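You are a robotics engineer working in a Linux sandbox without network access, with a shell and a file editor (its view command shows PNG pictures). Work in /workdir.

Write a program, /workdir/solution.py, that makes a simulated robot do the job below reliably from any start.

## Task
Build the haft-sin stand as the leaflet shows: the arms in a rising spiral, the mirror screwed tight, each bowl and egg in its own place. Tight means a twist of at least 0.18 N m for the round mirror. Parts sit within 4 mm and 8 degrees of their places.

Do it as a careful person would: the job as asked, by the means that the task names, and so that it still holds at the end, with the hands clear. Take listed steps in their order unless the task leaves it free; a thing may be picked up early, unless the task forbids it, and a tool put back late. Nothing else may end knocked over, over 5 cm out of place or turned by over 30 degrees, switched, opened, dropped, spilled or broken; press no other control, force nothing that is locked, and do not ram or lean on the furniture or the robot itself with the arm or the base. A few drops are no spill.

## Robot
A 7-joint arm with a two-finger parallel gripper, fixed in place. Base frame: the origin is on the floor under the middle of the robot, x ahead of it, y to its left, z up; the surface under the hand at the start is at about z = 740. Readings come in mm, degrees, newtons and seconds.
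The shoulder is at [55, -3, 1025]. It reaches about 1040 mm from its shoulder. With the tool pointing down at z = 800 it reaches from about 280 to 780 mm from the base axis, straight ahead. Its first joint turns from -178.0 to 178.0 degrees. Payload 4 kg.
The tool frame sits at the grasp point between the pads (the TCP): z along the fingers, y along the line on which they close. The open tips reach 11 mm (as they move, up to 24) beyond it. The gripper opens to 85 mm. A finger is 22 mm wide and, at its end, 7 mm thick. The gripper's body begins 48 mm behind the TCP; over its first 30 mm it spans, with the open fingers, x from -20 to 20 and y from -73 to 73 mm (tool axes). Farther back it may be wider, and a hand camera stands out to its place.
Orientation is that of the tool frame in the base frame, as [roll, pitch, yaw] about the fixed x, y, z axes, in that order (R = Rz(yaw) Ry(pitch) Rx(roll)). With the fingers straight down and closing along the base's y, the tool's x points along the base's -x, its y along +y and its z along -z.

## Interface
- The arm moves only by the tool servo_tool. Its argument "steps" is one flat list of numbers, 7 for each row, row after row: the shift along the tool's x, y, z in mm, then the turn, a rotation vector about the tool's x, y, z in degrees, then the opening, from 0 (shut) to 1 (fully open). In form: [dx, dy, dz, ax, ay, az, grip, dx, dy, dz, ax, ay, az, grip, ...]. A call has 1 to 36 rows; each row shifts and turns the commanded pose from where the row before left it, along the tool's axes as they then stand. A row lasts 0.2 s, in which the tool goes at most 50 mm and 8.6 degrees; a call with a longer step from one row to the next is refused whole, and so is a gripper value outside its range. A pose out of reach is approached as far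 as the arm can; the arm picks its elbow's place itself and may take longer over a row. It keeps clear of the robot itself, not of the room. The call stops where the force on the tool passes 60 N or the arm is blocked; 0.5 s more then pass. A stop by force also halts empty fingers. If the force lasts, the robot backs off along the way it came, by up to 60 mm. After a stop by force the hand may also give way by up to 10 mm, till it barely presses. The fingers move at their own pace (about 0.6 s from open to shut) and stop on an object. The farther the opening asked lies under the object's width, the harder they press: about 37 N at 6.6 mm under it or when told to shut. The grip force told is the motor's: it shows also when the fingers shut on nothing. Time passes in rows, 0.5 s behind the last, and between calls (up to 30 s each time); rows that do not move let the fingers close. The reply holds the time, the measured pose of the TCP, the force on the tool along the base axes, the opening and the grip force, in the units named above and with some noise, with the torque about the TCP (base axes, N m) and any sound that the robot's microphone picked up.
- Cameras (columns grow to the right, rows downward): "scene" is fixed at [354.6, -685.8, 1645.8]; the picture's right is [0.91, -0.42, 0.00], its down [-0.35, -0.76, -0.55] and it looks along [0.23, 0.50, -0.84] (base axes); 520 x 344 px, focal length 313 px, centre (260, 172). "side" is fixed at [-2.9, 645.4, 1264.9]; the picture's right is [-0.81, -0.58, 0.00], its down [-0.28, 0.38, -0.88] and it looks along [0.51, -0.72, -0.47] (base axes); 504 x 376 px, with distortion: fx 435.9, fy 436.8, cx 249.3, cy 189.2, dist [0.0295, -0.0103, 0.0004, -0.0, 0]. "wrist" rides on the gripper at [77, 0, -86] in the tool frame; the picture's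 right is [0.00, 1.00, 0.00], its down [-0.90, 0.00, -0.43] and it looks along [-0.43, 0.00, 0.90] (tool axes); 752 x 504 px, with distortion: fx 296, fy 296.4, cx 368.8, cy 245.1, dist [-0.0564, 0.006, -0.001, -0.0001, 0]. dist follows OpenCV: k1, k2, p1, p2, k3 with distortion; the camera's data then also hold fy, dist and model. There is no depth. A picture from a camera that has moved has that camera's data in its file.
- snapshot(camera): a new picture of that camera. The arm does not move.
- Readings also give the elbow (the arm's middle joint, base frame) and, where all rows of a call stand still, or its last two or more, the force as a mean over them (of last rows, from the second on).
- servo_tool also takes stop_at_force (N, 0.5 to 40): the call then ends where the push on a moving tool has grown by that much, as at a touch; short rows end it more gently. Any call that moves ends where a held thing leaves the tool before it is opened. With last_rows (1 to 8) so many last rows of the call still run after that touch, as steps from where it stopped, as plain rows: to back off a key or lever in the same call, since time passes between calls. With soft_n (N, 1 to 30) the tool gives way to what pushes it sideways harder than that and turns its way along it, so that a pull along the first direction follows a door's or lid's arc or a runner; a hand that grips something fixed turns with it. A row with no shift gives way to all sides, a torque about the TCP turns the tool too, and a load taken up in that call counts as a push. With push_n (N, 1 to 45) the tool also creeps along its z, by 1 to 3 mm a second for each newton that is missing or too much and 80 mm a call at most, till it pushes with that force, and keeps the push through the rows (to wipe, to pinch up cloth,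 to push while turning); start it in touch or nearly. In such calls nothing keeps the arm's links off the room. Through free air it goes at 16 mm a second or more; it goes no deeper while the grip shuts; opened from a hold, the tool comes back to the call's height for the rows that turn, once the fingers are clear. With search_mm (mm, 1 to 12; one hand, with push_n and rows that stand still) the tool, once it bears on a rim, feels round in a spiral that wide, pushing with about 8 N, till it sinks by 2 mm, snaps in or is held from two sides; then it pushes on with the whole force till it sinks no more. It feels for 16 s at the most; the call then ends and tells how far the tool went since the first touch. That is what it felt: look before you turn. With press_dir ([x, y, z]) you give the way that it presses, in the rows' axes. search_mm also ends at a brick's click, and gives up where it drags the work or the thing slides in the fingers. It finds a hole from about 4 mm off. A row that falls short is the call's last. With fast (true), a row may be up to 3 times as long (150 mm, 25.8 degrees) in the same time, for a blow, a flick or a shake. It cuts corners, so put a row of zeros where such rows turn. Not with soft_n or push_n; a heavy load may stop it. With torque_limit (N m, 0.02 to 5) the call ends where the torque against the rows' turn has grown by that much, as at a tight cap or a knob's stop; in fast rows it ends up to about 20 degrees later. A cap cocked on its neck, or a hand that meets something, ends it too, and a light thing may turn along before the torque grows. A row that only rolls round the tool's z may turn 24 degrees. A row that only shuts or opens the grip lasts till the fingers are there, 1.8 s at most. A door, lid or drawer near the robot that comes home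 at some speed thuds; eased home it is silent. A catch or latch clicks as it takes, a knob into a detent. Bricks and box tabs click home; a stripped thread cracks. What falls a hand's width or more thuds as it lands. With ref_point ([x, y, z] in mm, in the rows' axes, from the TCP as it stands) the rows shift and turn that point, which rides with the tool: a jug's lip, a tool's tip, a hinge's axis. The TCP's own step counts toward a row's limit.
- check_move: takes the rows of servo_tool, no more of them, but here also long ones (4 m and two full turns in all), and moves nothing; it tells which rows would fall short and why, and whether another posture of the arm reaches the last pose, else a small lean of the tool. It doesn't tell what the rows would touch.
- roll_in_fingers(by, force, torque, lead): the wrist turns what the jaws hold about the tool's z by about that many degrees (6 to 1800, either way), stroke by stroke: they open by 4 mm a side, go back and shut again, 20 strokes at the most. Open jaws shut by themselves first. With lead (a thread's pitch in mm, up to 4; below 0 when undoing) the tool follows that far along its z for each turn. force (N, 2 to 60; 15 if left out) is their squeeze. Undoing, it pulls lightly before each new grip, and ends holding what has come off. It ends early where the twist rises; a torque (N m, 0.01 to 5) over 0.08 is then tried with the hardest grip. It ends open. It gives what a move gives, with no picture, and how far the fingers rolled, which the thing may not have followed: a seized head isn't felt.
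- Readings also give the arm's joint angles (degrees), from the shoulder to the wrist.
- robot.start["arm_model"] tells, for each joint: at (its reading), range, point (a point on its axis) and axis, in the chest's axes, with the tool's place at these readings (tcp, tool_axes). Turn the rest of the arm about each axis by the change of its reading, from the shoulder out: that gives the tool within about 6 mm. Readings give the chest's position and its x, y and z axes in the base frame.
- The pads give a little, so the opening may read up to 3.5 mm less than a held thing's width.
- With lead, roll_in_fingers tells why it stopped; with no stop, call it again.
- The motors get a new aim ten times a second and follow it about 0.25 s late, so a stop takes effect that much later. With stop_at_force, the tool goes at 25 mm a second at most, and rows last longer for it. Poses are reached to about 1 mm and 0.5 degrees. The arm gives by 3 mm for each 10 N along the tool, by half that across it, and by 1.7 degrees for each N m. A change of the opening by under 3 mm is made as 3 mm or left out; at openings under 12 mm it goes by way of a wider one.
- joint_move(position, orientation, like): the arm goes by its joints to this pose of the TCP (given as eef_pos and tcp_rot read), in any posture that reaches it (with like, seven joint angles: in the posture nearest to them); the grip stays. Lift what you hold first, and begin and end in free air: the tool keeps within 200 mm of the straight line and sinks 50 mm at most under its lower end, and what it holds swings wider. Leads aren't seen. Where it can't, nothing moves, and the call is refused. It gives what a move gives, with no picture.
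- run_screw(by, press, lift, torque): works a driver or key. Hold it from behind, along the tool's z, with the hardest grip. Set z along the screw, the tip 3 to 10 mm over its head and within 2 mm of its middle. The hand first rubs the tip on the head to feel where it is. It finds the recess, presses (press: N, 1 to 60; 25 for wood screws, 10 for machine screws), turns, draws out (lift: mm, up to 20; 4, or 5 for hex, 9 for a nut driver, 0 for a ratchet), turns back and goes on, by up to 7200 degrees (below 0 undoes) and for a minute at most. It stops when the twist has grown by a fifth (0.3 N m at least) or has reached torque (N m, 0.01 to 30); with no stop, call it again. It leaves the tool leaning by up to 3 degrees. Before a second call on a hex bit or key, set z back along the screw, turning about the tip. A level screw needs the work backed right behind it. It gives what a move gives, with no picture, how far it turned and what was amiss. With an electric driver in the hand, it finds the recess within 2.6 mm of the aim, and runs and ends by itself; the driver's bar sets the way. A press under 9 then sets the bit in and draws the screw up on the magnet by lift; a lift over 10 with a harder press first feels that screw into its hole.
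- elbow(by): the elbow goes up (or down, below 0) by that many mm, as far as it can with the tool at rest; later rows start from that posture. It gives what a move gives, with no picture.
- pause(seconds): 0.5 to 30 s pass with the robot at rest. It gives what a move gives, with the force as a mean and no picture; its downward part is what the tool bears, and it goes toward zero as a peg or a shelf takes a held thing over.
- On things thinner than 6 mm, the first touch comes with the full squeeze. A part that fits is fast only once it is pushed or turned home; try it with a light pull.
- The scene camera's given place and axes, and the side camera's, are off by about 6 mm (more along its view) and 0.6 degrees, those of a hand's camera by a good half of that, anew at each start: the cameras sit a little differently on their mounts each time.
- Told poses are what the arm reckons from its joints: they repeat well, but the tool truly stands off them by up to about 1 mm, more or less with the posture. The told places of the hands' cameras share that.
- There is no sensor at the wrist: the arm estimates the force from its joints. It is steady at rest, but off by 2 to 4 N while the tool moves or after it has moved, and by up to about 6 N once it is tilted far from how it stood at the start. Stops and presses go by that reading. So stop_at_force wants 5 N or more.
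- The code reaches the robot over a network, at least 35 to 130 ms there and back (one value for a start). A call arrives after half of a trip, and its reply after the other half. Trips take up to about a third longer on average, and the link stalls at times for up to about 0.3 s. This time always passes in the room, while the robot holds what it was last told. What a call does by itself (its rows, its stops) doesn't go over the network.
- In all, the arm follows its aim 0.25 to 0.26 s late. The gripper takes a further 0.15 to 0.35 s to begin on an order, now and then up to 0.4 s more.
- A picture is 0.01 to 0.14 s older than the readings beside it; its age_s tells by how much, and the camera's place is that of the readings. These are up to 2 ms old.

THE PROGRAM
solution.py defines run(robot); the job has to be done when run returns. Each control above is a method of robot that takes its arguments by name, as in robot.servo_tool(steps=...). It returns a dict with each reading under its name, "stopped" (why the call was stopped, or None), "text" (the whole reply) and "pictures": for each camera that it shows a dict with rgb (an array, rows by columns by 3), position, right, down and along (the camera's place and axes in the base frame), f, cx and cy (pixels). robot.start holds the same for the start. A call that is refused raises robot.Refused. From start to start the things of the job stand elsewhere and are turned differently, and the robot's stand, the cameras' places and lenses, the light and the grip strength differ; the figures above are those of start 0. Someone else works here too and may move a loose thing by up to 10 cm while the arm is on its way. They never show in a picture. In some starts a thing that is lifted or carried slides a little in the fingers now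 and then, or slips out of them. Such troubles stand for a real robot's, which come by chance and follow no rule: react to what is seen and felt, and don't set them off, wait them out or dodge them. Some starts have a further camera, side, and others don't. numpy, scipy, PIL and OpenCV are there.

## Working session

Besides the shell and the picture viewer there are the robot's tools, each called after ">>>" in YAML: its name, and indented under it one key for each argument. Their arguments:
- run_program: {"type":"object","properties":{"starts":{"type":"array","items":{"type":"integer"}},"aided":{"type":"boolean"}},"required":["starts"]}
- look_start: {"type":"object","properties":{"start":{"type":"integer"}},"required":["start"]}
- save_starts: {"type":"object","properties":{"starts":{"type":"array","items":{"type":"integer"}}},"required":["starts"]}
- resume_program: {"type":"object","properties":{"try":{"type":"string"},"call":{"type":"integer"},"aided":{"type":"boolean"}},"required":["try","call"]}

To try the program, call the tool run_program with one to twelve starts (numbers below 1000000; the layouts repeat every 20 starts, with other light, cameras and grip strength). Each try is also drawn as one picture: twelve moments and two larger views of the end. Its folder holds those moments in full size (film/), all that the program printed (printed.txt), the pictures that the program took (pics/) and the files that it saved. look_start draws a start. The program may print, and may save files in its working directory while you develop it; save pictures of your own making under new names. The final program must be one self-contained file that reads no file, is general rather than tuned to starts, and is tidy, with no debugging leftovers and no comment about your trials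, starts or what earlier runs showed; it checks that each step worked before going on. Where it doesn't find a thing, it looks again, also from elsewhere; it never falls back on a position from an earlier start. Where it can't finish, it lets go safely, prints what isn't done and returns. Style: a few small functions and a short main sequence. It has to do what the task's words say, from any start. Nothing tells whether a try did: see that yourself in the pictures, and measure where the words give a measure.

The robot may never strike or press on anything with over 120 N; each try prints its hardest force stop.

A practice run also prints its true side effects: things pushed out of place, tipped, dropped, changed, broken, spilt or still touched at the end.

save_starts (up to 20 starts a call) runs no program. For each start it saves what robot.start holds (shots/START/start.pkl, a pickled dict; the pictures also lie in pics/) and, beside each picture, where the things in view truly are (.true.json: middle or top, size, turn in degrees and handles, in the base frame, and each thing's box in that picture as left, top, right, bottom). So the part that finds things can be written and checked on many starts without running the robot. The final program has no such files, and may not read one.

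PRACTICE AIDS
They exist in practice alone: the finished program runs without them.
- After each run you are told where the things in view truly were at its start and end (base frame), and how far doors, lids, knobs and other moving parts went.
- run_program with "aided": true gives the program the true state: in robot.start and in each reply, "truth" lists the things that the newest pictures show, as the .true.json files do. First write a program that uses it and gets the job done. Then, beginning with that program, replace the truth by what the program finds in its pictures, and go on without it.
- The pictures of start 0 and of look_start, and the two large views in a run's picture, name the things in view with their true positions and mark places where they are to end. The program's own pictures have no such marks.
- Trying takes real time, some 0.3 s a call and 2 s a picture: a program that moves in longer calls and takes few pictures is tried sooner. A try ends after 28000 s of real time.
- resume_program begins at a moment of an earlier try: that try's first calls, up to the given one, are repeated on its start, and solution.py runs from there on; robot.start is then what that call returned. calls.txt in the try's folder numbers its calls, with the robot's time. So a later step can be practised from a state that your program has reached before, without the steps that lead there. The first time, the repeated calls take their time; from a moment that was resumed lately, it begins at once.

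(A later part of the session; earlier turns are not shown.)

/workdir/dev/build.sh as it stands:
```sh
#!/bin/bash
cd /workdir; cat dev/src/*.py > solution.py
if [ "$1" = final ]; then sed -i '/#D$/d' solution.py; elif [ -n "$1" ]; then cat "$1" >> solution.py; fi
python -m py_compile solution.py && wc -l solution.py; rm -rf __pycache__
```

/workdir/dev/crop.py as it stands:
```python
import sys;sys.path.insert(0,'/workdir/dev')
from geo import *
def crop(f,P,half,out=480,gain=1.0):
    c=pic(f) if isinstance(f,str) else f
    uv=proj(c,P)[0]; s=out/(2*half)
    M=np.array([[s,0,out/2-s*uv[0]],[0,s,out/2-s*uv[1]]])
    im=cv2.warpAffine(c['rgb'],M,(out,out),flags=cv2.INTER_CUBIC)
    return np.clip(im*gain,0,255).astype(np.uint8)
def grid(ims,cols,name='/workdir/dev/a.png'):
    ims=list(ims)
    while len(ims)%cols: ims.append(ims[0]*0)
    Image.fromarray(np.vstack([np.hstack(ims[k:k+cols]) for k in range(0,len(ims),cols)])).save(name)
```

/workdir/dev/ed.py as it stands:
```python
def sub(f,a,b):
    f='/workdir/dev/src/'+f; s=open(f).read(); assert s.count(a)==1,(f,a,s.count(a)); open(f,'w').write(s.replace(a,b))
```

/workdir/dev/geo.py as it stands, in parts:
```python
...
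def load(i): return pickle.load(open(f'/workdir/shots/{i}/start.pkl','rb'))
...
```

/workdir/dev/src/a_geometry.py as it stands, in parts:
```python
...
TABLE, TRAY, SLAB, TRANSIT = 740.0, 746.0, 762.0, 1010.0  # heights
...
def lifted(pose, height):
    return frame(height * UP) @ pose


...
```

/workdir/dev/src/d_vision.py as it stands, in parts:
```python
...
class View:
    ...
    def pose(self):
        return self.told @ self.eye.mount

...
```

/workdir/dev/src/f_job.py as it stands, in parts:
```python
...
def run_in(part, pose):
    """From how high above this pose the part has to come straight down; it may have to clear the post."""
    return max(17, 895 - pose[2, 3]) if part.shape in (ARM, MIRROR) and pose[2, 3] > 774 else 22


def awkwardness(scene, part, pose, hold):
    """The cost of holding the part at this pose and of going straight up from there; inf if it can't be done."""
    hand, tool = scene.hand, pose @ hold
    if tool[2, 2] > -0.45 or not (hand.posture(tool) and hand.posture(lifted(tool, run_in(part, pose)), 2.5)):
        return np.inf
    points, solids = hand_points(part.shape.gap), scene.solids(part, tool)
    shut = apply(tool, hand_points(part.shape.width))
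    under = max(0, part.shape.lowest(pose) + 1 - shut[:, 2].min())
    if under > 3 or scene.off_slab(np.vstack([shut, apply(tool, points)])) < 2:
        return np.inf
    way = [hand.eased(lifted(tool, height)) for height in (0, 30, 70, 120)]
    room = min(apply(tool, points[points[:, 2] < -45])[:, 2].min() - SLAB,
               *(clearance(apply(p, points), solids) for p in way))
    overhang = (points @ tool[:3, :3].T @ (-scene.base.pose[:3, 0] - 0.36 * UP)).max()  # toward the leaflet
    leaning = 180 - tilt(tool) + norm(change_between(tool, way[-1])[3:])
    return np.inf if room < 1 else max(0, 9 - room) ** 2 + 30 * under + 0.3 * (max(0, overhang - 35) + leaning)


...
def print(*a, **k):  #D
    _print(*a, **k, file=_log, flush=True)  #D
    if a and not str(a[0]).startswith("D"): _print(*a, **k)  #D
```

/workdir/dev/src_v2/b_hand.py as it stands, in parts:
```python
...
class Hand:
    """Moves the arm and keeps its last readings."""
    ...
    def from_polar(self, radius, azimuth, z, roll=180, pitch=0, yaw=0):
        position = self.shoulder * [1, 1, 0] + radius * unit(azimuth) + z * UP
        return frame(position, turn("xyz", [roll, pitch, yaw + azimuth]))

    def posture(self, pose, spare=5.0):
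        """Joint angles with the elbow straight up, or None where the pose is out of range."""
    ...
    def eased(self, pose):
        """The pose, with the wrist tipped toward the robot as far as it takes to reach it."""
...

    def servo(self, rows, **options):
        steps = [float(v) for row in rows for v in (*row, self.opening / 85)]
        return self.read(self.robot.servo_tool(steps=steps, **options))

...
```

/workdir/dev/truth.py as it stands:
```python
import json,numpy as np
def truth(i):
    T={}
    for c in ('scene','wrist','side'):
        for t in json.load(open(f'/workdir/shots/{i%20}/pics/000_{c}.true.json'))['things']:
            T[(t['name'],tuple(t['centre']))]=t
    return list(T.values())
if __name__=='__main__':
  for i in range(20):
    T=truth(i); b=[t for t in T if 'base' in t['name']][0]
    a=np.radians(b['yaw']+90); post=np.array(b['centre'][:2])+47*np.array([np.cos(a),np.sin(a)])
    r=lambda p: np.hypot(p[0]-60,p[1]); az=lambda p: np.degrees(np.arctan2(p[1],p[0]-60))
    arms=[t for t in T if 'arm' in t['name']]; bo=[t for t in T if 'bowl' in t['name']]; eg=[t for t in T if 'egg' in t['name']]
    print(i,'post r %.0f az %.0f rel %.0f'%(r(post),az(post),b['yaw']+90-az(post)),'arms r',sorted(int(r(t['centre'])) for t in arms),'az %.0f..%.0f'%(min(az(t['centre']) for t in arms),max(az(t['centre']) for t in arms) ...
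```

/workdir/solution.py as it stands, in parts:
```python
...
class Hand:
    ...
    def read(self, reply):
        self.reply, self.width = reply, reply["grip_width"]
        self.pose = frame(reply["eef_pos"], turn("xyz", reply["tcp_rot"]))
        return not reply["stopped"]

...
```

```bash
cd /workdir; cat runs/041_start63/log.txt | cut -c1-160 | head -70; cat runs/042_start62/log.txt | cut -c1-160
```

```text
D inspect 0.86 [ 0.7 -0.5  0.2]
D   sits coins 0.79 [ 0.2 -0.6  0. ]
D   sits sumac 0.86 [-0.8  0.6  0. ]
D   sits apple 0.84 [-0.2 -0.2  0. ]
D   sits garlic 0.84 [-0.4 -0.6  0. ]
D   sits senjed 0.82 [-0.8 -0.4  0. ]
D   sits samanu 0.76 [-0.6 -0.3  0. ]
D   sits sprouts 0.77 [-0.1 -0.7  0. ]
D   sits yellow egg 0.86 [-0.4 -0.3  0. ]
D egg 0.87 [ 319.7 -240.6    0. ]; D egg 0.79 [ 320.3 -177.6    0. ]; D egg 0.51 [ 366.1 -152.8    0. ]; 
D blue egg 4; red egg 1; pink egg 4;
D   close blue egg 0.84 0.54 [ 362.5 -144.9  762.5] 78 745 True
D red egg 1; pink egg 4;
D pick blue egg 23.1 [342. -26. 779. 157.  16. -93.] 3236.7
D   locate 0.86 0.86 [-0.1 -0.8  0. ]
D   locate 0.88 0.88 [0.1 0.  0. ]
D   locate 0.88 0.88 [ 0.1 -0.3  0. ]
D   grip 34.4 41.3 [0.5 0.5 0.4 0.1 0.3 0.4]
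D   park 20 0 [493.  51. 784. 180. -60. -72.]
D   carry [846, 846, 811, 811, 811, 819, 823, 823, 825, 844, 856, 874, 891, 891, 891, 860, 815, 815, 815, 815, 815]
D   lower -0.7 [-0.2 -0.2  1.  -0.4  0.3  0. ] [3.3, -0.8, -0.3] True
D inspect 0.86 [-0.2 -0.1  0. ]
D   sits coins 0.81 [ 0.2 -0.5  0. ]
D   sits sumac 0.85 [-0.8  0.6  0. ]
D   sits apple 0.82 [-0.2 -0.2  0. ]
D   sits garlic 0.85 [-0.3 -0.5  0. ]
D   sits senjed 0.82 [-0.8 -0.4  0. ]
D   sits samanu 0.76 [-0.6 -0.3  0. ]
D   sits sprouts 0.79 [ 0.  -0.5  0. ]
D   sits yellow egg 0.85 [-0.5 -0.2  0. ]
D egg 0.87 [387.9 375.9   0. ]; D egg 0.86 [ 319.7 -241.1    0. ]; D egg 0.79 [ 320.2 -177.6    0. ]; 
D blue egg 4; red egg 2; pink egg 3;
build reached []
D pick blue egg 3.0 [498.  49. 785. 180.   6. 101.] 3420.3
D   locate 0.86 0.86 [ 0.2  0.1 -0. ]
D   locate 0.87 0.85 [ 0.1 -0.1 -0. ]
D   locate 0.86 0.83 [-0.2 -0.1 -0. ]
D   grip 34.8 41.2 [ 0.4  0.2 -0.3 -0.  -0.  -0.1]
D insert [ 428.    9.  791.  180.    6. -137.] 12.4
D   carry [816, 816, 816, 816, 827, 930, 932, 932, 932, 928, 932, 932, 932, 931, 897, 892]
D   hold [0.76, 0.78] [ 0.  -0.5  1.2 -0. ] 34.8
D   base 456 0.77 [-0.7  0.3 -0.1] 0.77 [-0.7  0.3 -0.1]
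D   hover [ 0.  -0.3 -0.2  0.4  0.1 -0. ]
D   lower 11.5 [ -1.5  -0.2 -11.4   0.3   0.2  -0. ] [-0.8, 1.4, -0.7] True
D   search stopped in row 3: it sank and bears again, or is held from two sides; the commanded pose is now the measured one
D   lower 1.6 [ 0.   0.2 -1.6  0.4 -0.2 -0.2] [-0.4, 1.4, 0.6] True
D   placed 0.85 [ 0.4 -0.4  0.   0.   0.  -0. ]
D pick red egg 2.8 [ 354.  -43.  785.  180.    6. -107.] 3524.4
D   locate 0.85 0.85 [-0.5  0.5  0. ]
D   locate 0.86 0.85 [ 0.  -0.1  0. ]
D   locate 0.85 0.83 [0.2 0.  0. ]
D   grip 34.0 41.9 [-0.3 -0.3 -0.1  0.1 -0.2  0.1]
D insert [449.  21. 791. 180.   6. 101.] 4.7
D   carry [855, 855, 855, 845, 825, 816, 816, 816, 816, 816, 816, 816, 816, 816, 855, 877, 900, 932, 932, 932]
D   hold [0.73, 0.74] [ 0.  -0.1 -1.3  0. ] 34.0
D   base 422 0.58 [ 0.4 -0.3  0.1] 0.58 [ 0.4 -0.3  0.1]
D   hover [ 0.4 -1.   0.5  0.1  0.2 -0.1]
D   lower -1.3 [-0.4 -0.5  1.4  0.  -0.4  0. ] [0.9, 0.7, 0.5] True
D   placed 0.83 [ 0.8  0.5  0.   0.   0.  -0. ]
D pick pink egg 0.9 [ 315.  -34.  785.  180.    0. -116.] 3618.2
D   locate 0.84 0.84 [-0.5  0.5  0. ]
D   locate 0.85 0.83 [0.  0.1 0. ]
D   locate 0.84 0.81 [0.1 0.1 0. ]
D   grip 34.0 41.3 [-0.4 -0.9  0.2 -0.1 -0.   0. ]
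D insert [425.   3. 791. 180.   0.  59.] 3.7
D   carry [816, 816, 816, 816, 816, 816, 816, 816, 816, 816, 816, 816, 816, 861, 861]
D   hold [0.75, 0.76] [ 0.   0.6 -1.7  0. ] 34.0
D   base 64 0.63 [ 0.2 -0.1 -0. ] 0.63 [ 0.2 -0.2  0. ]
D   hover [ 0.1  0.6  1.2  0.  -0.1  0.4]
D   lower -1.9 [-0.8  0.3  1.9 -0.1  0.2  0. ] [-1.6, 0.4, -0.6] True
D inspect 0.88 [0.3 0.3 0. ]
D   sits senjed 0.78 [-0.6  0.6  0. ]
D   sits samanu 0.76 [-0.4  0.6  0. ]
D   sits sprouts 0.8 [-0.2  0.5  0. ]
D   arm 0.82 [-0.2  0.   0.   0.   0.   0.5]
D   arm 0.79 [-0.2  0.   0.   0.   0.   0.9]
D   arm 0.86 [-0.1  0.3  0.   0.   0.  -0.1]
D   arm 0.81 [-0.  -0.1  0.   0.   0.   0.5]
D egg 0.89 [497.   29.9   0. ]; D egg 0.86 [451.9  74.5   0. ]; D egg 0.83 [361.9 163.    0. ]; D egg 0.82 [406.9 118.8   0. ]; 
D yellow egg 4; blue egg 4; red egg 1; pink egg 2;
D lic 0.83 [602.2 274.1   0. ]; D ple 0.75 [478.7 271.5   0. ]; D mac 0.73 [603.  150.3   0. ]; D ins 0.61 [682.8 376.6   0. ]; 
D garlic 31; apple 6; sumac 5; coins 14;
D   close garlic 0.6 0.47 [688.8 379.3 760.7] 137 738 True
D apple 6; sumac 5; coins 14;
D pick garlic 57.8 [728.  30. 776. 144. -25. 134.] 2681.6
D   locate 0.57 0.57 [0.7 0.7 0. ]
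D   locate 0.57 0.56 [ 0. -0.  0.]
D   locate 0.44 0.26 [0.  0.1 0. ]
Trouble: garlic is not where it was
D time 2746.1 [688.5 369.  778.2] 65.9
D inspect 0.87 [-0.  -0.1 -0. ]
D   sits garlic 0.18 [-0.7 -0.3  0. ]
D   sits senjed 0.76 [-0.5  0.4  0. ]
D   sits samanu 0.73 [-0.3  0.6  0. ]
D   sits sprouts 0.79 [-0.2  0.6  0. ]
D   arm 0.78 [ 0.  -0.3  0.   0.   0.   0.2]
D   arm 0.85 [-0.  -0.   0.   0.   0.   0.1]
D   arm 0.8 [ 0.   0.1  0.   0.   0.  -0. ]
D egg 0.87 [496.8  30.3   0. ]; D egg 0.84 [451.8  74.8   0. ]; D egg 0.83 [361.6 163.1   0. ]; D egg 0.81 [406.7 118.7   0. ]; 
D yellow egg 2; blue egg 3; red egg 1; pink egg 2;
D lic 0.83 [602.1 274.    0. ]; D ple 0.72 [478.9 271.4   0. ]; D mac 0.72 [602.4 150.8   0. ]; D ins 0.62 [683.2 379.3   0. ]; 
D garlic 30; apple 4; sumac 4; coins 9;
D   close garlic 0.58 0.44 [688.5 382.  760.8] 138 739 True
D apple 4; sumac 4; coins 9;
D pick garlic 59.8 [729.  31. 776. 144. -26. 135.] 2941.3
D   locate 0.58 0.58 [ 0.7  0.6 -0. ]
D   locate 0.57 0.57 [ 0.1  0.1 -0. ]
D   locate 0.34 0.04 [ 0.   0.2 -0. ]
Trouble: garlic is not where it was
D time 3004.2 [688.1 372.1 777.8] 65.9
D inspect 0.87 [ 0.  0. -0.]
D   sits garlic 0.19 [-0.7 -0.   0. ]
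D   sits senjed 0.78 [-0.6  0.6  0. ]
D   sits samanu 0.74 [-0.3  0.6  0. ]
D   sits sprouts 0.8 [-0.2  0.6  0. ]
D   arm 0.79 [ 0.   0.4  0.   0.   0.  -0.2]
D   arm 0.85 [ 0.1  0.2  0.   0.   0.  -0.1]
D   arm 0.81 [ 0.   0.   0.   0.   0.  -0.1]
D egg 0.89 [497.1  30.6   0. ]; D egg 0.85 [361.5 163.1   0. ]; D egg 0.84 [452.3  74.3   0. ]; D egg 0.82 [406.9 118.5   0. ]; 
D yellow egg 3; blue egg 2; red egg 2; pink egg 3;
D lic 0.85 [602.4 273.9   0. ]; D ple 0.74 [479.1 271.3   0. ]; D mac 0.68 [602.1 149.6   0. ]; D ins 0.65 [722.9 374.8   0. ]; 
D garlic 29; apple 4; sumac 4; coins 10;
D   close garlic 0.57 0.49 [722.9 380.2 761.3] 138 739 True
D apple 4; sumac 4; coins 10;
D pick garlic 20.2 [759.  30. 775. 206. -48. -98.] 3203.6
D   locate 0.46 0.46 [ 0.7  0.8 -0. ]
D   locate 0.42 0.38 [-0.1  0.2 -0. ]
D   locate 0.4 0.34 [-0.2 -0.7 -0. ]
D   grip 54.7 20.8 [-1.7  1.5  0.9 -0.4  0.1 -0.2]
D   park 192 75 [504.  83. 789. 180.  15.  21.]
D   carry [829, 888, 955, 984, 1004, 1004, 1004, 1003, 925, 925, 925, 920, 920, 834, 820, 820]
D   lower -1.1 [ 1.3 -0.8  0.8 -0.2 -0.   0.1] [-1.7, 1.6, 1.2] True
D inspect 0.87 [-0.   0.2  0. ]
D   sits garlic 0.17 [-0.9 -0.3  0. ]
D   sits senjed 0.78 [-0.6  0.5  0. ]
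D   sits samanu 0.74 [-0.3  0.5  0. ]
D   sits sprouts 0.79 [-0.2  0.7  0. ]
D   arm 0.78 [ 0.1 -0.1  0.   0.   0.   0. ]
D   arm 0.85 [-0.  -0.5  0.   0.   0.   0.4]
D   arm 0.81 [-0.  0.  0.  0.  0.  0.]
D egg 0.89 [497.4  30.1   0. ]; D egg 0.85 [451.5  74.6   0. ]; D egg 0.82 [361.8 162.6   0. ]; D egg 0.8 [407.1 118.6   0. ]; 
D yellow egg 6; blue egg 3; red egg 1; pink egg 4;
D lic 0.85 [602.7 274.    0. ]; D ple 0.75 [478.6 271.8   0. ]; D mac 0.69 [602.6 149.9   0. ]; D ins 0.61 [123.1 499.7   0. ]; 
D garlic 13; apple 5; sumac 5; coins 13;
D   close garlic 0.65 0.43 [125.2 492.5 777. ] 67 746 True
D apple 5; sumac 5; coins 13;
D pick garlic 19.6 [491.  82. 783. 149. -43.  54.] 3457.8
D   locate 0.67 0.67 [-0.9 -0.7 -0. ]
D   locate 0.69 0.68 [ 0.   0.1 -0. ]
D   locate 0.68 0.65 [ 1.1 -0.2 -0. ]
Trouble: the fingers do not get down to garlic
D time 3517.0 [124.6 487.2 972.5] 66.2
D inspect 0.87 [ 0. -0. -0.]
D   sits garlic 0.18 [-0.6  0.6  0. ]
D   sits senjed 0.78 [-0.7  0.5  0. ]
D   sits samanu 0.74 [-0.4  0.6  0. ]
D   sits sprouts 0.8 [-0.3  0.6  0. ]
D   arm 0.78 [-0.1  0.1  0.   0.   0.  -0.1]
D   arm 0.85 [ 0.   0.7  0.   0.   0.  -0.5]
D   arm 0.81 [ 0.  -0.2  0.   0.   0.   0.1]
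D egg 0.89 [497.3  30.7   0. ]; D egg 0.86 [452.1  74.7   0. ]; D egg 0.82 [361.7 163.1   0. ]; D egg 0.81 [407.  118.7   0. ]; 
D yellow egg 4; blue egg 2; red egg 2; pink egg 3;
D lic 0.85 [602.5 274.1   0. ]; D ple 0.73 [479.7 271.2   0. ]; D mac 0.67 [602.4 149.2   0. ]; D ins 0.6 [123.1 500.    0. ]; 
D garlic 19; apple 3; sumac 4; coins 10;
D   close garlic 0.64 0.43 [125.1 492.4 777.5] 67 746 True
D apple 3; sumac 4; coins 10;
D pick garlic 19.6 [491.  82. 784. 150. -43.  53.] 3683.6
D   locate 0.7 0.7 [-1.1 -0.6 -0. ]
D   locate 0.71 0.69 [-0. -0. -0.]
D   locate 0.72 0.69 [ 0.6 -0.1 -0. ]
Trouble: the fingers do not get down to garlic
D time 3742.1 [124.3 487.1 964.7] 66.2
```

```bash
cd /workdir; grep -n -E " 3(4[5-9]|5[01])[0-9]\.[0-9] s" runs/042_start62/calls.txt | cut -c1-200; ls runs/042_start62/pics | tail -60 | tr '\n' ' '; cat dev/lib.py | head -60
```

```text
1752:1752 3452.0 s joint_move
1753:1753 3453.0 s joint_move
1754:1754 3456.7 s servo_tool
1755:1755 3457.8 s pause
1756:1756 3457.9 s snapshot
1757:1757 3486.0 s servo_tool
1758:1758 3489.9 s servo_tool
1759:1759 3490.9 s joint_move
1760:1760 3493.0 s joint_move
1761:1761 3496.8 s servo_tool
1762:1762 3507.7 s joint_move
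1763:1763 3508.5 s joint_move
1764:1764 3510.6 s servo_tool
1765:1765 3511.7 s pause
1766:1766 3511.8 s snapshot
1767:1767 3513.1 s servo_tool
1768:1768 3513.8 s servo_tool
1769:1769 3514.9 s pause
1770:1770 3515.0 s snapshot
1771:1771 3515.9 s servo_tool
1772:1772 3517.0 s pause
1773:1773 3517.1 s snapshot
1774:1774 3518.3 s pause
1806_wrist.json 1806_wrist.png 1813_wrist.json 1813_wrist.png 1821_wrist.json 1821_wrist.png 1828_wrist.json 1828_wrist.png 1835_wrist.json 1835_wrist.png 1846_wrist.json 1846_wrist.png 1850_wrist.json 1850_wrist.png 1853_wrist.json 1853_wrist.png 1865_wrist.json 1865_wrist.png 1869_wrist.json 1869_wrist.png 1872_wrist.json 1872_wrist.png 1875_wrist.json 1875_wrist.png 1878_wrist.json 1878_wrist.png 1881_wrist.json 1881_wrist.png 1884_wrist.json 1884_wrist.png 1887_wrist.json 1887_wrist.png 1890_wrist.json 1890_wrist.png 1894_wrist.json 1894_wrist.png 1897_wrist.json 1897_wrist.png 1900_wrist.json 1900_wrist.png 1907_wrist.json 1907_wrist.png 1914_wrist.json 1914_wrist.png 1919_wrist.json 1919_wrist.png 1925_wrist.json 1925_wrist.png 1933_wrist.json 1933_wrist.png 1940_wrist.json 1940_wrist.png 1947_wrist.json 1947_wrist.png 1958_wrist.json 1958_wrist.png 1962_wrist.json 1962_wrist.png 1965_wrist.json 1965_wrist.png import sys,glob,json,time; sys.path.insert(0,'/workdir/dev')
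exec(compile("".join(l for f in sorted(glob.glob("/workdir/dev/src/*.py")) for l in open(f) if not (l.startswith(("_log","_print","def print","    _print","    if a and not")))),"solution.py","exec"))
from geo import pic
from crop import grid
from truth import truth
np.set_printoptions(precision=2,suppress=True,linewidth=160)
class Eye0: 
    def __init__(s,e=None): s.mount=np.eye(4) if e is None else nudge(np.array(e))
CAM=frame([77,0,-86],Rotation.from_matrix(np.array([[0,1,0],[-.9026,0,-.4305],[-.4305,0,.9026]]).T).as_matrix())
def view(eye,f,width=85):
    c=pic(f); told=frame(c['position'],Rotation.from_matrix(np.array([c['right'],c['down'],c['along']]).T).as_matrix())
    return View(eye,c,told@inv(CAM),width)
def files(run): return sorted(glob.glob(f'/workdir/runs/{run}/pics/*wrist.png'),key=lambda f:int(f.split('/')[-1].split('_')[0]))
def draw(v,shape,pose,out=380,half=None):
    _,px,_=v.outline(shape,pose); 
    if not len(px): return np.zeros((out,out,3),np.uint8)
    uv=np.c_[px.real,px.imag]; c=(uv.min(0)+uv.max(0))/2; half=half or (uv.max(0)-uv.min(0)).max()*.65; s=out/(2*half)
    im=cv2.warpAffine(v.lens['rgb'],np.array([[s,0,out/2-s*c[0]],[0,s,out/2-s*c[1]]]),(out,out),flags=cv2.INTER_CUBIC)
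    for q in (uv-c)*s+out/2: cv2.circle(im,(int(q[0]*16),int(q[1]*16)),16,(255,0,255),-1,cv2.LINE_AA,4)
    return im
def xyyaw(p): return np.array([*p[:3,3],heading(p[:3,0])])
def six(p): return np.r_[p[:3,3],Rotation.from_matrix(p[:3,:3]).as_rotvec(degrees=True)]
def snaps(run,t0,t1):
    T=[float(l.split()[1]) for l in open(f'/workdir/runs/{run}/calls.txt') if 'snapshot' in l]
    return [f for f,t in zip(files(run)[1:],T) if t0<=t<=t1]
def logged(run):
    import re
    l=[l for l in open(f'/workdir/runs/{run}/log.txt') if 'calibrated' in l][0]
    a=[float(v) for v in re.findall(r'-?\d+\.\d*',l)]
    return upright(a[0],a[1],740,a[2]),Eye0(a[3:9])
```

```bash
cd /workdir; python - <<'E'
import cv2,numpy as np,json
fs=[1766,1770,1773]
ims=[cv2.imread(f'runs/042_start62/pics/{n}_wrist.png') for n in fs]
for n in fs: print(n, json.load(open(f'runs/042_start62/pics/{n}_wrist.json'))['position'])
cv2.imwrite('dev/a.png',np.hstack([cv2.resize(i,None,fx=.7,fy=.7) for i in ims]))
E
```

```text
1766 [594.8, 372.1, 1182.8][ WARN:0@0.061] global loadsave.cpp:275 findDecoder imread_('runs/042_start62/pics/1770_wrist.png'): can't open/read file: check file path/integrity
[ WARN:0@0.062] global loadsave.cpp:275 findDecoder imread_('runs/042_start62/pics/1773_wrist.png'): can't open/read file: check file path/integrity
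Traceback (most recent call last):
  File "<stdin>", line 4, in <module>
FileNotFoundError: [Errno 2] No such file or directory: 'runs/042_start62/pics/1770_wrist.json'
```

View /workdir/dev/a.png

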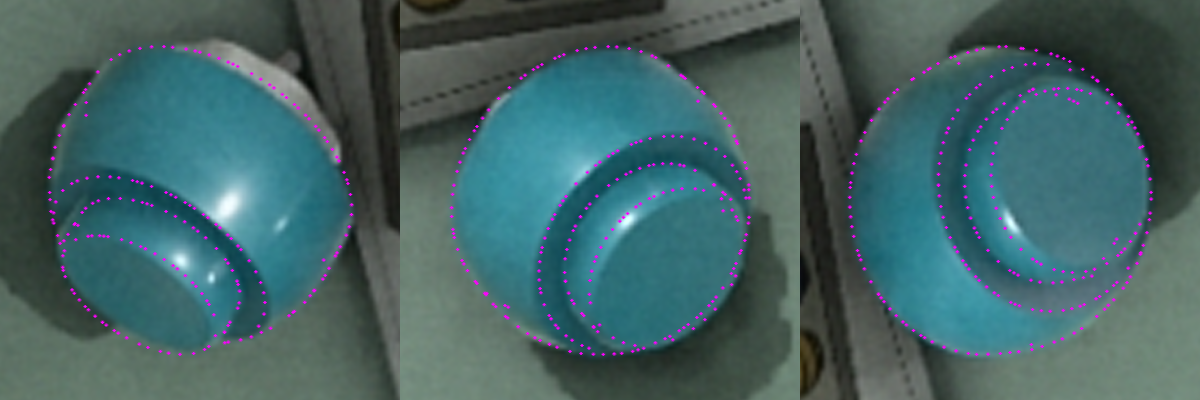

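```bash
cd /workdir; python - <<'E'
import cv2,numpy as np,json,glob
T=[(int(l.split()[0]),float(l.split()[1])) for l in open('runs/042_start62/calls.txt') if 'snapshot' in l and int(l.split()[0])>1291]
fs=sorted(glob.glob('runs/042_start62/pics/*wrist.png'),key=lambda f:int(f.split('/')[-1].split('_')[0]))
print(len(T),len(fs))
fs=fs[-len(T):]
sel=[f for f,(n,t) in zip(fs,T) if n in (1766,1770,1773)]
ims=[cv2.imread(f) for f in sel]
for f in sel: print(f, json.load(open(f[:-4]+'.json'))['position'])
cv2.imwrite('dev/a.png',np.hstack([cv2.resize(i,None,fx=.7,fy=.7) for i in ims]))
E
```

```text
110 110
runs/042_start62/pics/1846_wrist.png [90.1, 458.9, 1079.2]
runs/042_start62/pics/1850_wrist.png [89.8, 459.2, 1078.5]
runs/042_start62/pics/1853_wrist.png [89.8, 459.2, 1078.5]
```

View /workdir/dev/a.png

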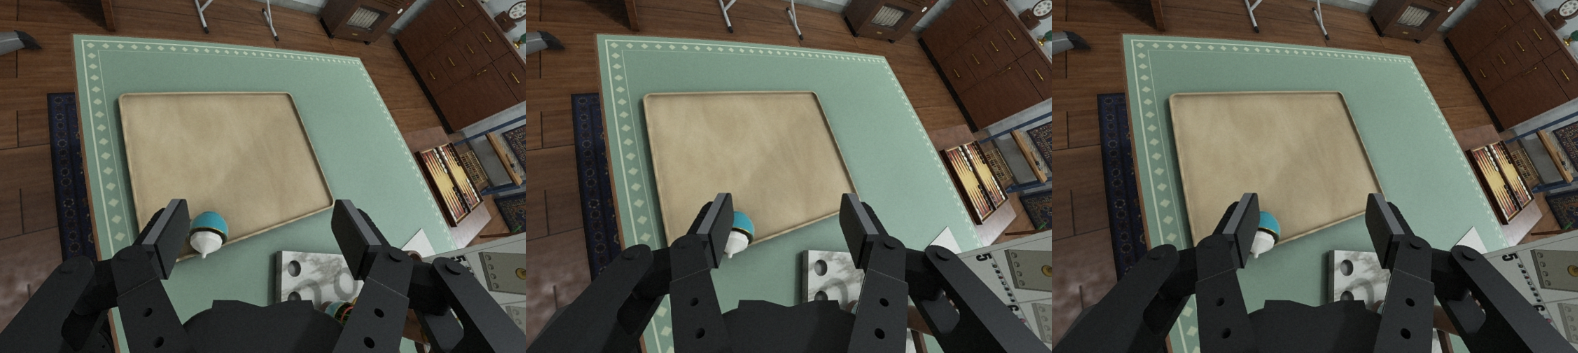

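```bash
cd /workdir/dev; cat > w31.py <<'E'
from lib import *
import pickle
class R: start=pickle.load(open(sorted(glob.glob('/workdir/shots/2/start.pkl'))[0],'rb'))
h=Hand(R)
print(R.start['arm_model']['range'])
for z in (783,830,868,920,972,1010):
    p=h.from_polar(491,82,z,149,-43,54)
    print(z, h.posture(p,-50))
E
OMP_NUM_THREADS=1 python w31.py; sed -n 1755,1775p ../runs/042_start62/calls.txt
```

```text
[[-175.0, 175.0], [-126.0, 126.0], [-175.0, 175.0], [2.0, 145.0], [-175.0, 175.0], [-117.0, 117.0], [-175.0, 175.0]]
783 [70.35816883463873, 52.13890105806319, 0.0, 140.95685190021845, -158.99782133747868, 63.27877474142504, -145.10481392443705]
830 [70.35816883463873, 41.990855966764165, 0.0, 141.75123482445153, -156.87710262310793, 54.60584610093042, -149.20247610783468]
868 [70.35816883463873, 33.67213381944757, 0.0, 141.27200821365912, -153.8593058873507, 46.60297293394194, -153.94417287439586]
920 [70.35816883463873, 22.830999692397885, 0.0, 139.0530194935651, -146.30827628661763, 35.24636725327659, -163.87839031603448]
972 [70.35816883463873, 13.368370991084554, 0.0, 135.2407337728509, -131.15458622946383, 25.161557549767156, 178.6885618310833]
1010 [70.35816883463873, 7.609655497803213, 0.0, 131.61209843931704, -111.85899148185258, 20.17733521657038, 157.8309485795558]
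1755 3457.8 s pause
1756 3457.9 s snapshot
1757 3486.0 s servo_tool
1758 3489.9 s servo_tool
1759 3490.9 s joint_move
1760 3493.0 s joint_move
1761 3496.8 s servo_tool
1762 3507.7 s joint_move
1763 3508.5 s joint_move
1764 3510.6 s servo_tool
1765 3511.7 s pause
1766 3511.8 s snapshot
1767 3513.1 s servo_tool
1768 3513.8 s servo_tool
1769 3514.9 s pause
1770 3515.0 s snapshot
1771 3515.9 s servo_tool
1772 3517.0 s pause
1773 3517.1 s snapshot
1774 3518.3 s pause
1775 3521.2 s servo_tool
```

```bash
cd /workdir/dev; cat plan20.py; export OMP_NUM_THREADS=1; (time python plan20.py 1 2 > /tmp/p_old.txt) 2>&1 | grep real; cat /tmp/p_old.txt | cut -c1-220
```

```text
from lib import *
import pickle, warnings
class R:
    def __init__(s,i): s.start=pickle.load(open(f'/workdir/shots/{i}/start.pkl','rb'))
def scene_of(i):
    b=Builder(R(i)); sc=b.scene; T=truth(i)
    t=[t for t in T if 'base' in t['name']][0]
    sc.base.pose=upright(*(np.array(t['centre'][:2])+50*unit(t['yaw']+90)[:2]),740,t['yaw']-90)
    for a,t in zip(sc.arms,[t for t in T if 'arm' in t['name']]): a.pose=upright(*(np.array(t['centre'][:2])-44.2*unit(t['yaw'])[:2]),746,t['yaw'])
    bo=[t for t in T if 'bowl' in t['name']]
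    for p in sc.bowls: p.pose=upright(*[t for t in bo if p.name in t['name']][0]['centre'][:2],746)
    F=upright(*np.mean([t['centre'][:2] for t in bo],0),746,bo[0]['yaw']+90)
    sc.mirror.pose=F@upright(-114,-68,0,90)
    for p,y in zip(sc.eggs,(-107.5,19,-44,83)): p.pose=F@upright(-186,y,0)
    return b
ARMS=0
if __name__=='__main__':
  for i in ([int(a) for a in sys.argv[1:]] or range(20)):
    b=scene_of(i); sc=b.scene; B=sc.base.pose; out=[]
    if any(a.pose is None for a in sc.arms): print(i,'arms missing'); continue
    for level in range(7 if ARMS else 0):
        places=[upright(0,0,36+14*k,k*360/7) for k in range(level,7)]; arms=sc.arms[level:]
        table=costs(sc,arms,[B@p for p in places]).min(2)
        j=linear_sum_assignment(np.minimum(table,1000-np.arange(len(arms))).T)[1][0]; arm=arms[j]
        sc.arms.remove(arm); sc.arms.insert(level,arm); out.append(table[j,0]); b.spots.append(arm.pose@frame([43,0,0])); arm.pose=B@places[0]; arm.placed=True
    for k,a in enumerate(sc.arms): a.pose=B@upright(0,0,36+14*k,k*360/7); a.placed=True
    goal=b.wound_back(B@upright(0,0,138,168)); out.append(costs(sc,[sc.mirror],[goal]).min()-6*grasp(MIRROR)[2,3])
    tool=goal@grasp(MIRROR); h=b.hand; far=[norm(lifted(tool,z)[:3,3]+h.wrist*UP-h.shoulder)-h.upper-h.fore for z in (0,22,82)]
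    sc.mirror.pose=goal; sc.mirror.placed=True
    for p in sc.bowls+sc.eggs:
        goal=B@sc.place_of(p); c=costs(sc,[p],[goal])[0,0]; out.append((c.min()-6*grasp(p.shape)[2,3])*(1 if c.argmin()<9 else -1)); p.pose=goal; p.placed=True
    print(i,np.round(out).tolist(),np.round(far,1),flush=True)
real	3m48.498s
1 [10.0, 10.0, 13.0, 11.0, 26.0, 48.0, 5.0, 1.0, 3.0, 19.0, 7.0, 5.0] [-53.  -46.4 -25.2]
2 [10.0, 8.0, 12.0, 11.0, 14.0, 9.0, 3.0, 1.0, 1.0, 18.0, 7.0, 5.0] [-86.4 -79.5 -57.3]
```

```bash
cd /workdir/dev; cp -r src src_v3; python - <<'E'
from ed import sub
sub('f_job.py','''    if tool[2, 2] > -0.45 or not (hand.posture(tool) and hand.posture(lifted(tool, run_in(part, pose)), 2.5)):
        return np.inf
''','''    if tool[2, 2] > -0.45 or not hand.can_leave(tool, run_in(part, pose)):
        return np.inf
''')
sub('b_hand.py','''    def servo(self, rows, **options):''','''    def can_leave(self, pose, rise):
        """Whether the arm reaches the pose, can rise from it without tipping, and on up without a joint's flip."""
        low = self.posture(pose)
        if not low or not self.posture(lifted(pose, rise), 2.5):
            return False
        high = self.posture(self.eased(lifted(pose, TRANSIT - pose[2, 3])), -60)
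        return bool(high) and abs(np.subtract(high, low)).max() < 90

    def servo(self, rows, **options):''')
E
export OMP_NUM_THREADS=1; (python plan20.py 1 > /tmp/p1.txt &  python plan20.py 2 > /tmp/p2.txt; wait); cat /tmp/p1.txt /tmp/p2.txt; cat >> w31.py <<'E'
print(h.can_leave(h.from_polar(491,82,783,149,-43,54),22), h.can_leave(h.from_polar(342,-26,779,157,16,-93),22),h.can_leave(h.from_polar(493,51,784,180,-60,-72),22),h.can_leave(h.from_polar(759,30,775,206,-48,-98),22),h.can_leave(h.from_polar(504,83,789,180,15,21),22))
E
python w31.py | tail -1
```

```text
1 [10.0, 10.0, 13.0, 11.0, 26.0, 48.0, 5.0, 1.0, 3.0, 19.0, 7.0, 5.0] [-53.  -46.4 -25.2]
2 [10.0, 8.0, 12.0, 11.0, 14.0, 9.0, 3.0, 1.0, 1.0, 18.0, 7.0, 5.0] [-86.4 -79.5 -57.3]
False True True True True
```

```bash
cd /workdir; dev/build.sh final; awk 'length>120{print FILENAME": "FNR": "length}' solution.py; grep -n -E "#D|debug|drop_test|pickle|open\(|print\(" solution.py; python -m pyflakes solution.py 2>&1 | head; grep -n "#" solution.py | grep -v -- "-----" | cut -c1-170; tail -22 solution.py; python - <<'E'
import ast,re
src=open('/workdir/solution.py').read(); t=ast.parse(src)
names=[n.name for n in ast.walk(t) if isinstance(n,(ast.FunctionDef,ast.ClassDef))]+[a.asname or a.name for n in ast.walk(t) if isinstance(n,(ast.Import,ast.ImportFrom)) for a in n.names]
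print([n for n in names if len(re.findall(r'\b'+re.escape(n)+r'\b',src))<2])
print(sorted([(n.end_lineno-n.lineno+1,n.name) for n in ast.walk(t) if isinstance(n,ast.FunctionDef)])[-8:])
E
```

```text
1293 solution.py
1287:                print("The stand is built.")
1290:            print("Trouble:", trouble)
1293:    print("Not done:", "; ".join(builder.undone()) or "the last look at the stand failed")
python3.13: No module named pyflakes
19:# The leaflet: the bowls from the lowest arm up, and each egg's hole across the front of the base.
24:           "blue egg": (21, 17, -46), "red egg": (22, 40, 23), "pink egg": (39, 26, -6)}  # 0.6 L, a, b
26:TABLE, TRAY, SLAB, TRANSIT = 740.0, 746.0, 762.0, 1010.0  # heights
27:ROUNDS = 12  # of looking at everything and working on from there
60:        warnings.simplefilter("ignore")  # in gimbal lock any of the equal answers will do
278:    edges: np.ndarray  # points, normals and, along creases, tangents
279:    solids: list       # upright cylinders that enclose it: x, y, radius, bottom, top
280:    circles: list      # level circles by which it is spotted: x, y, z, radius
281:    turns: range       # the headings at which it looks different
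282:    pinch: tuple = ()  # x and z where the pads touch it, and how far the fingertips go beyond that
283:    width: float = 0   # its width there
284:    gap: float = 0     # the opening with which the fingers come and go
286:    gilt: int = 0      # so many of the first points lie on a thin gold line
287:    discs: tuple = ()  # level discs that hide the edges behind them: z, radius
300:    pose: np.ndarray = None  # None while it is not found
525:        if apart(view.pose, pose) < 250:  # from farther off the gold does not show
682:        self.spots = []                            # where arms lay; parts can be set down there
683:        self.offsets = cycle((0, 7, -14, -7, 14))  # each survey is taken from elsewhere
940:    overhang = (points @ tool[:3, :3].T @ (-scene.base.pose[:3, 0] - 0.36 * UP)).max()  # toward the leaflet
1000:        self.holding, self.held = None, None  # the part in the fingers, and its pose in the tool frame
1001:        self.tried = []                       # parts and their grasps; a new try prefers another grasp
1037:        for shift, swing in ((1.5, 0), (1.5, 5)) if part.shape is ARM else ((0, 0), (1.5, 0)):  # the likelier first
1242:                goal = self.wound_back(base.pose @ upright(0, 0, 138, 168))  # so that it ends facing the front
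            self.move_to_tray(max(strays, key=lambda part: part.pose[2, 3]))
        else:
            self.build()

    def undone(self):
        missing = [f"{part.name} is not in place" for part in self.scene.parts if not part.placed]
        return list(dict.fromkeys(missing)) + ["the mirror is not tight"] * (not self.tight)


def run(robot):
    builder = Builder(robot)
    for _ in range(ROUNDS):
        try:
            builder.work()
            if not builder.undone():
                print("The stand is built.")
                return
        except (Trouble, robot.Refused) as trouble:
            print("Trouble:", trouble)
    with suppress(Trouble, robot.Refused):
        builder.clear_hand()
    print("Not done:", "; ".join(builder.undone()) or "the last look at the stand failed")
[]
[(16, 'inspect'), (16, 'outline'), (19, 'add_mirror'), (19, 'calibrate'), (19, 'stroke'), (21, 'insert'), (22, 'pick'), (25, 'fit')]
```

```bash
cp /workdir/solution.py /workdir/dev/final_v1.py
```

```text
(no output)
```

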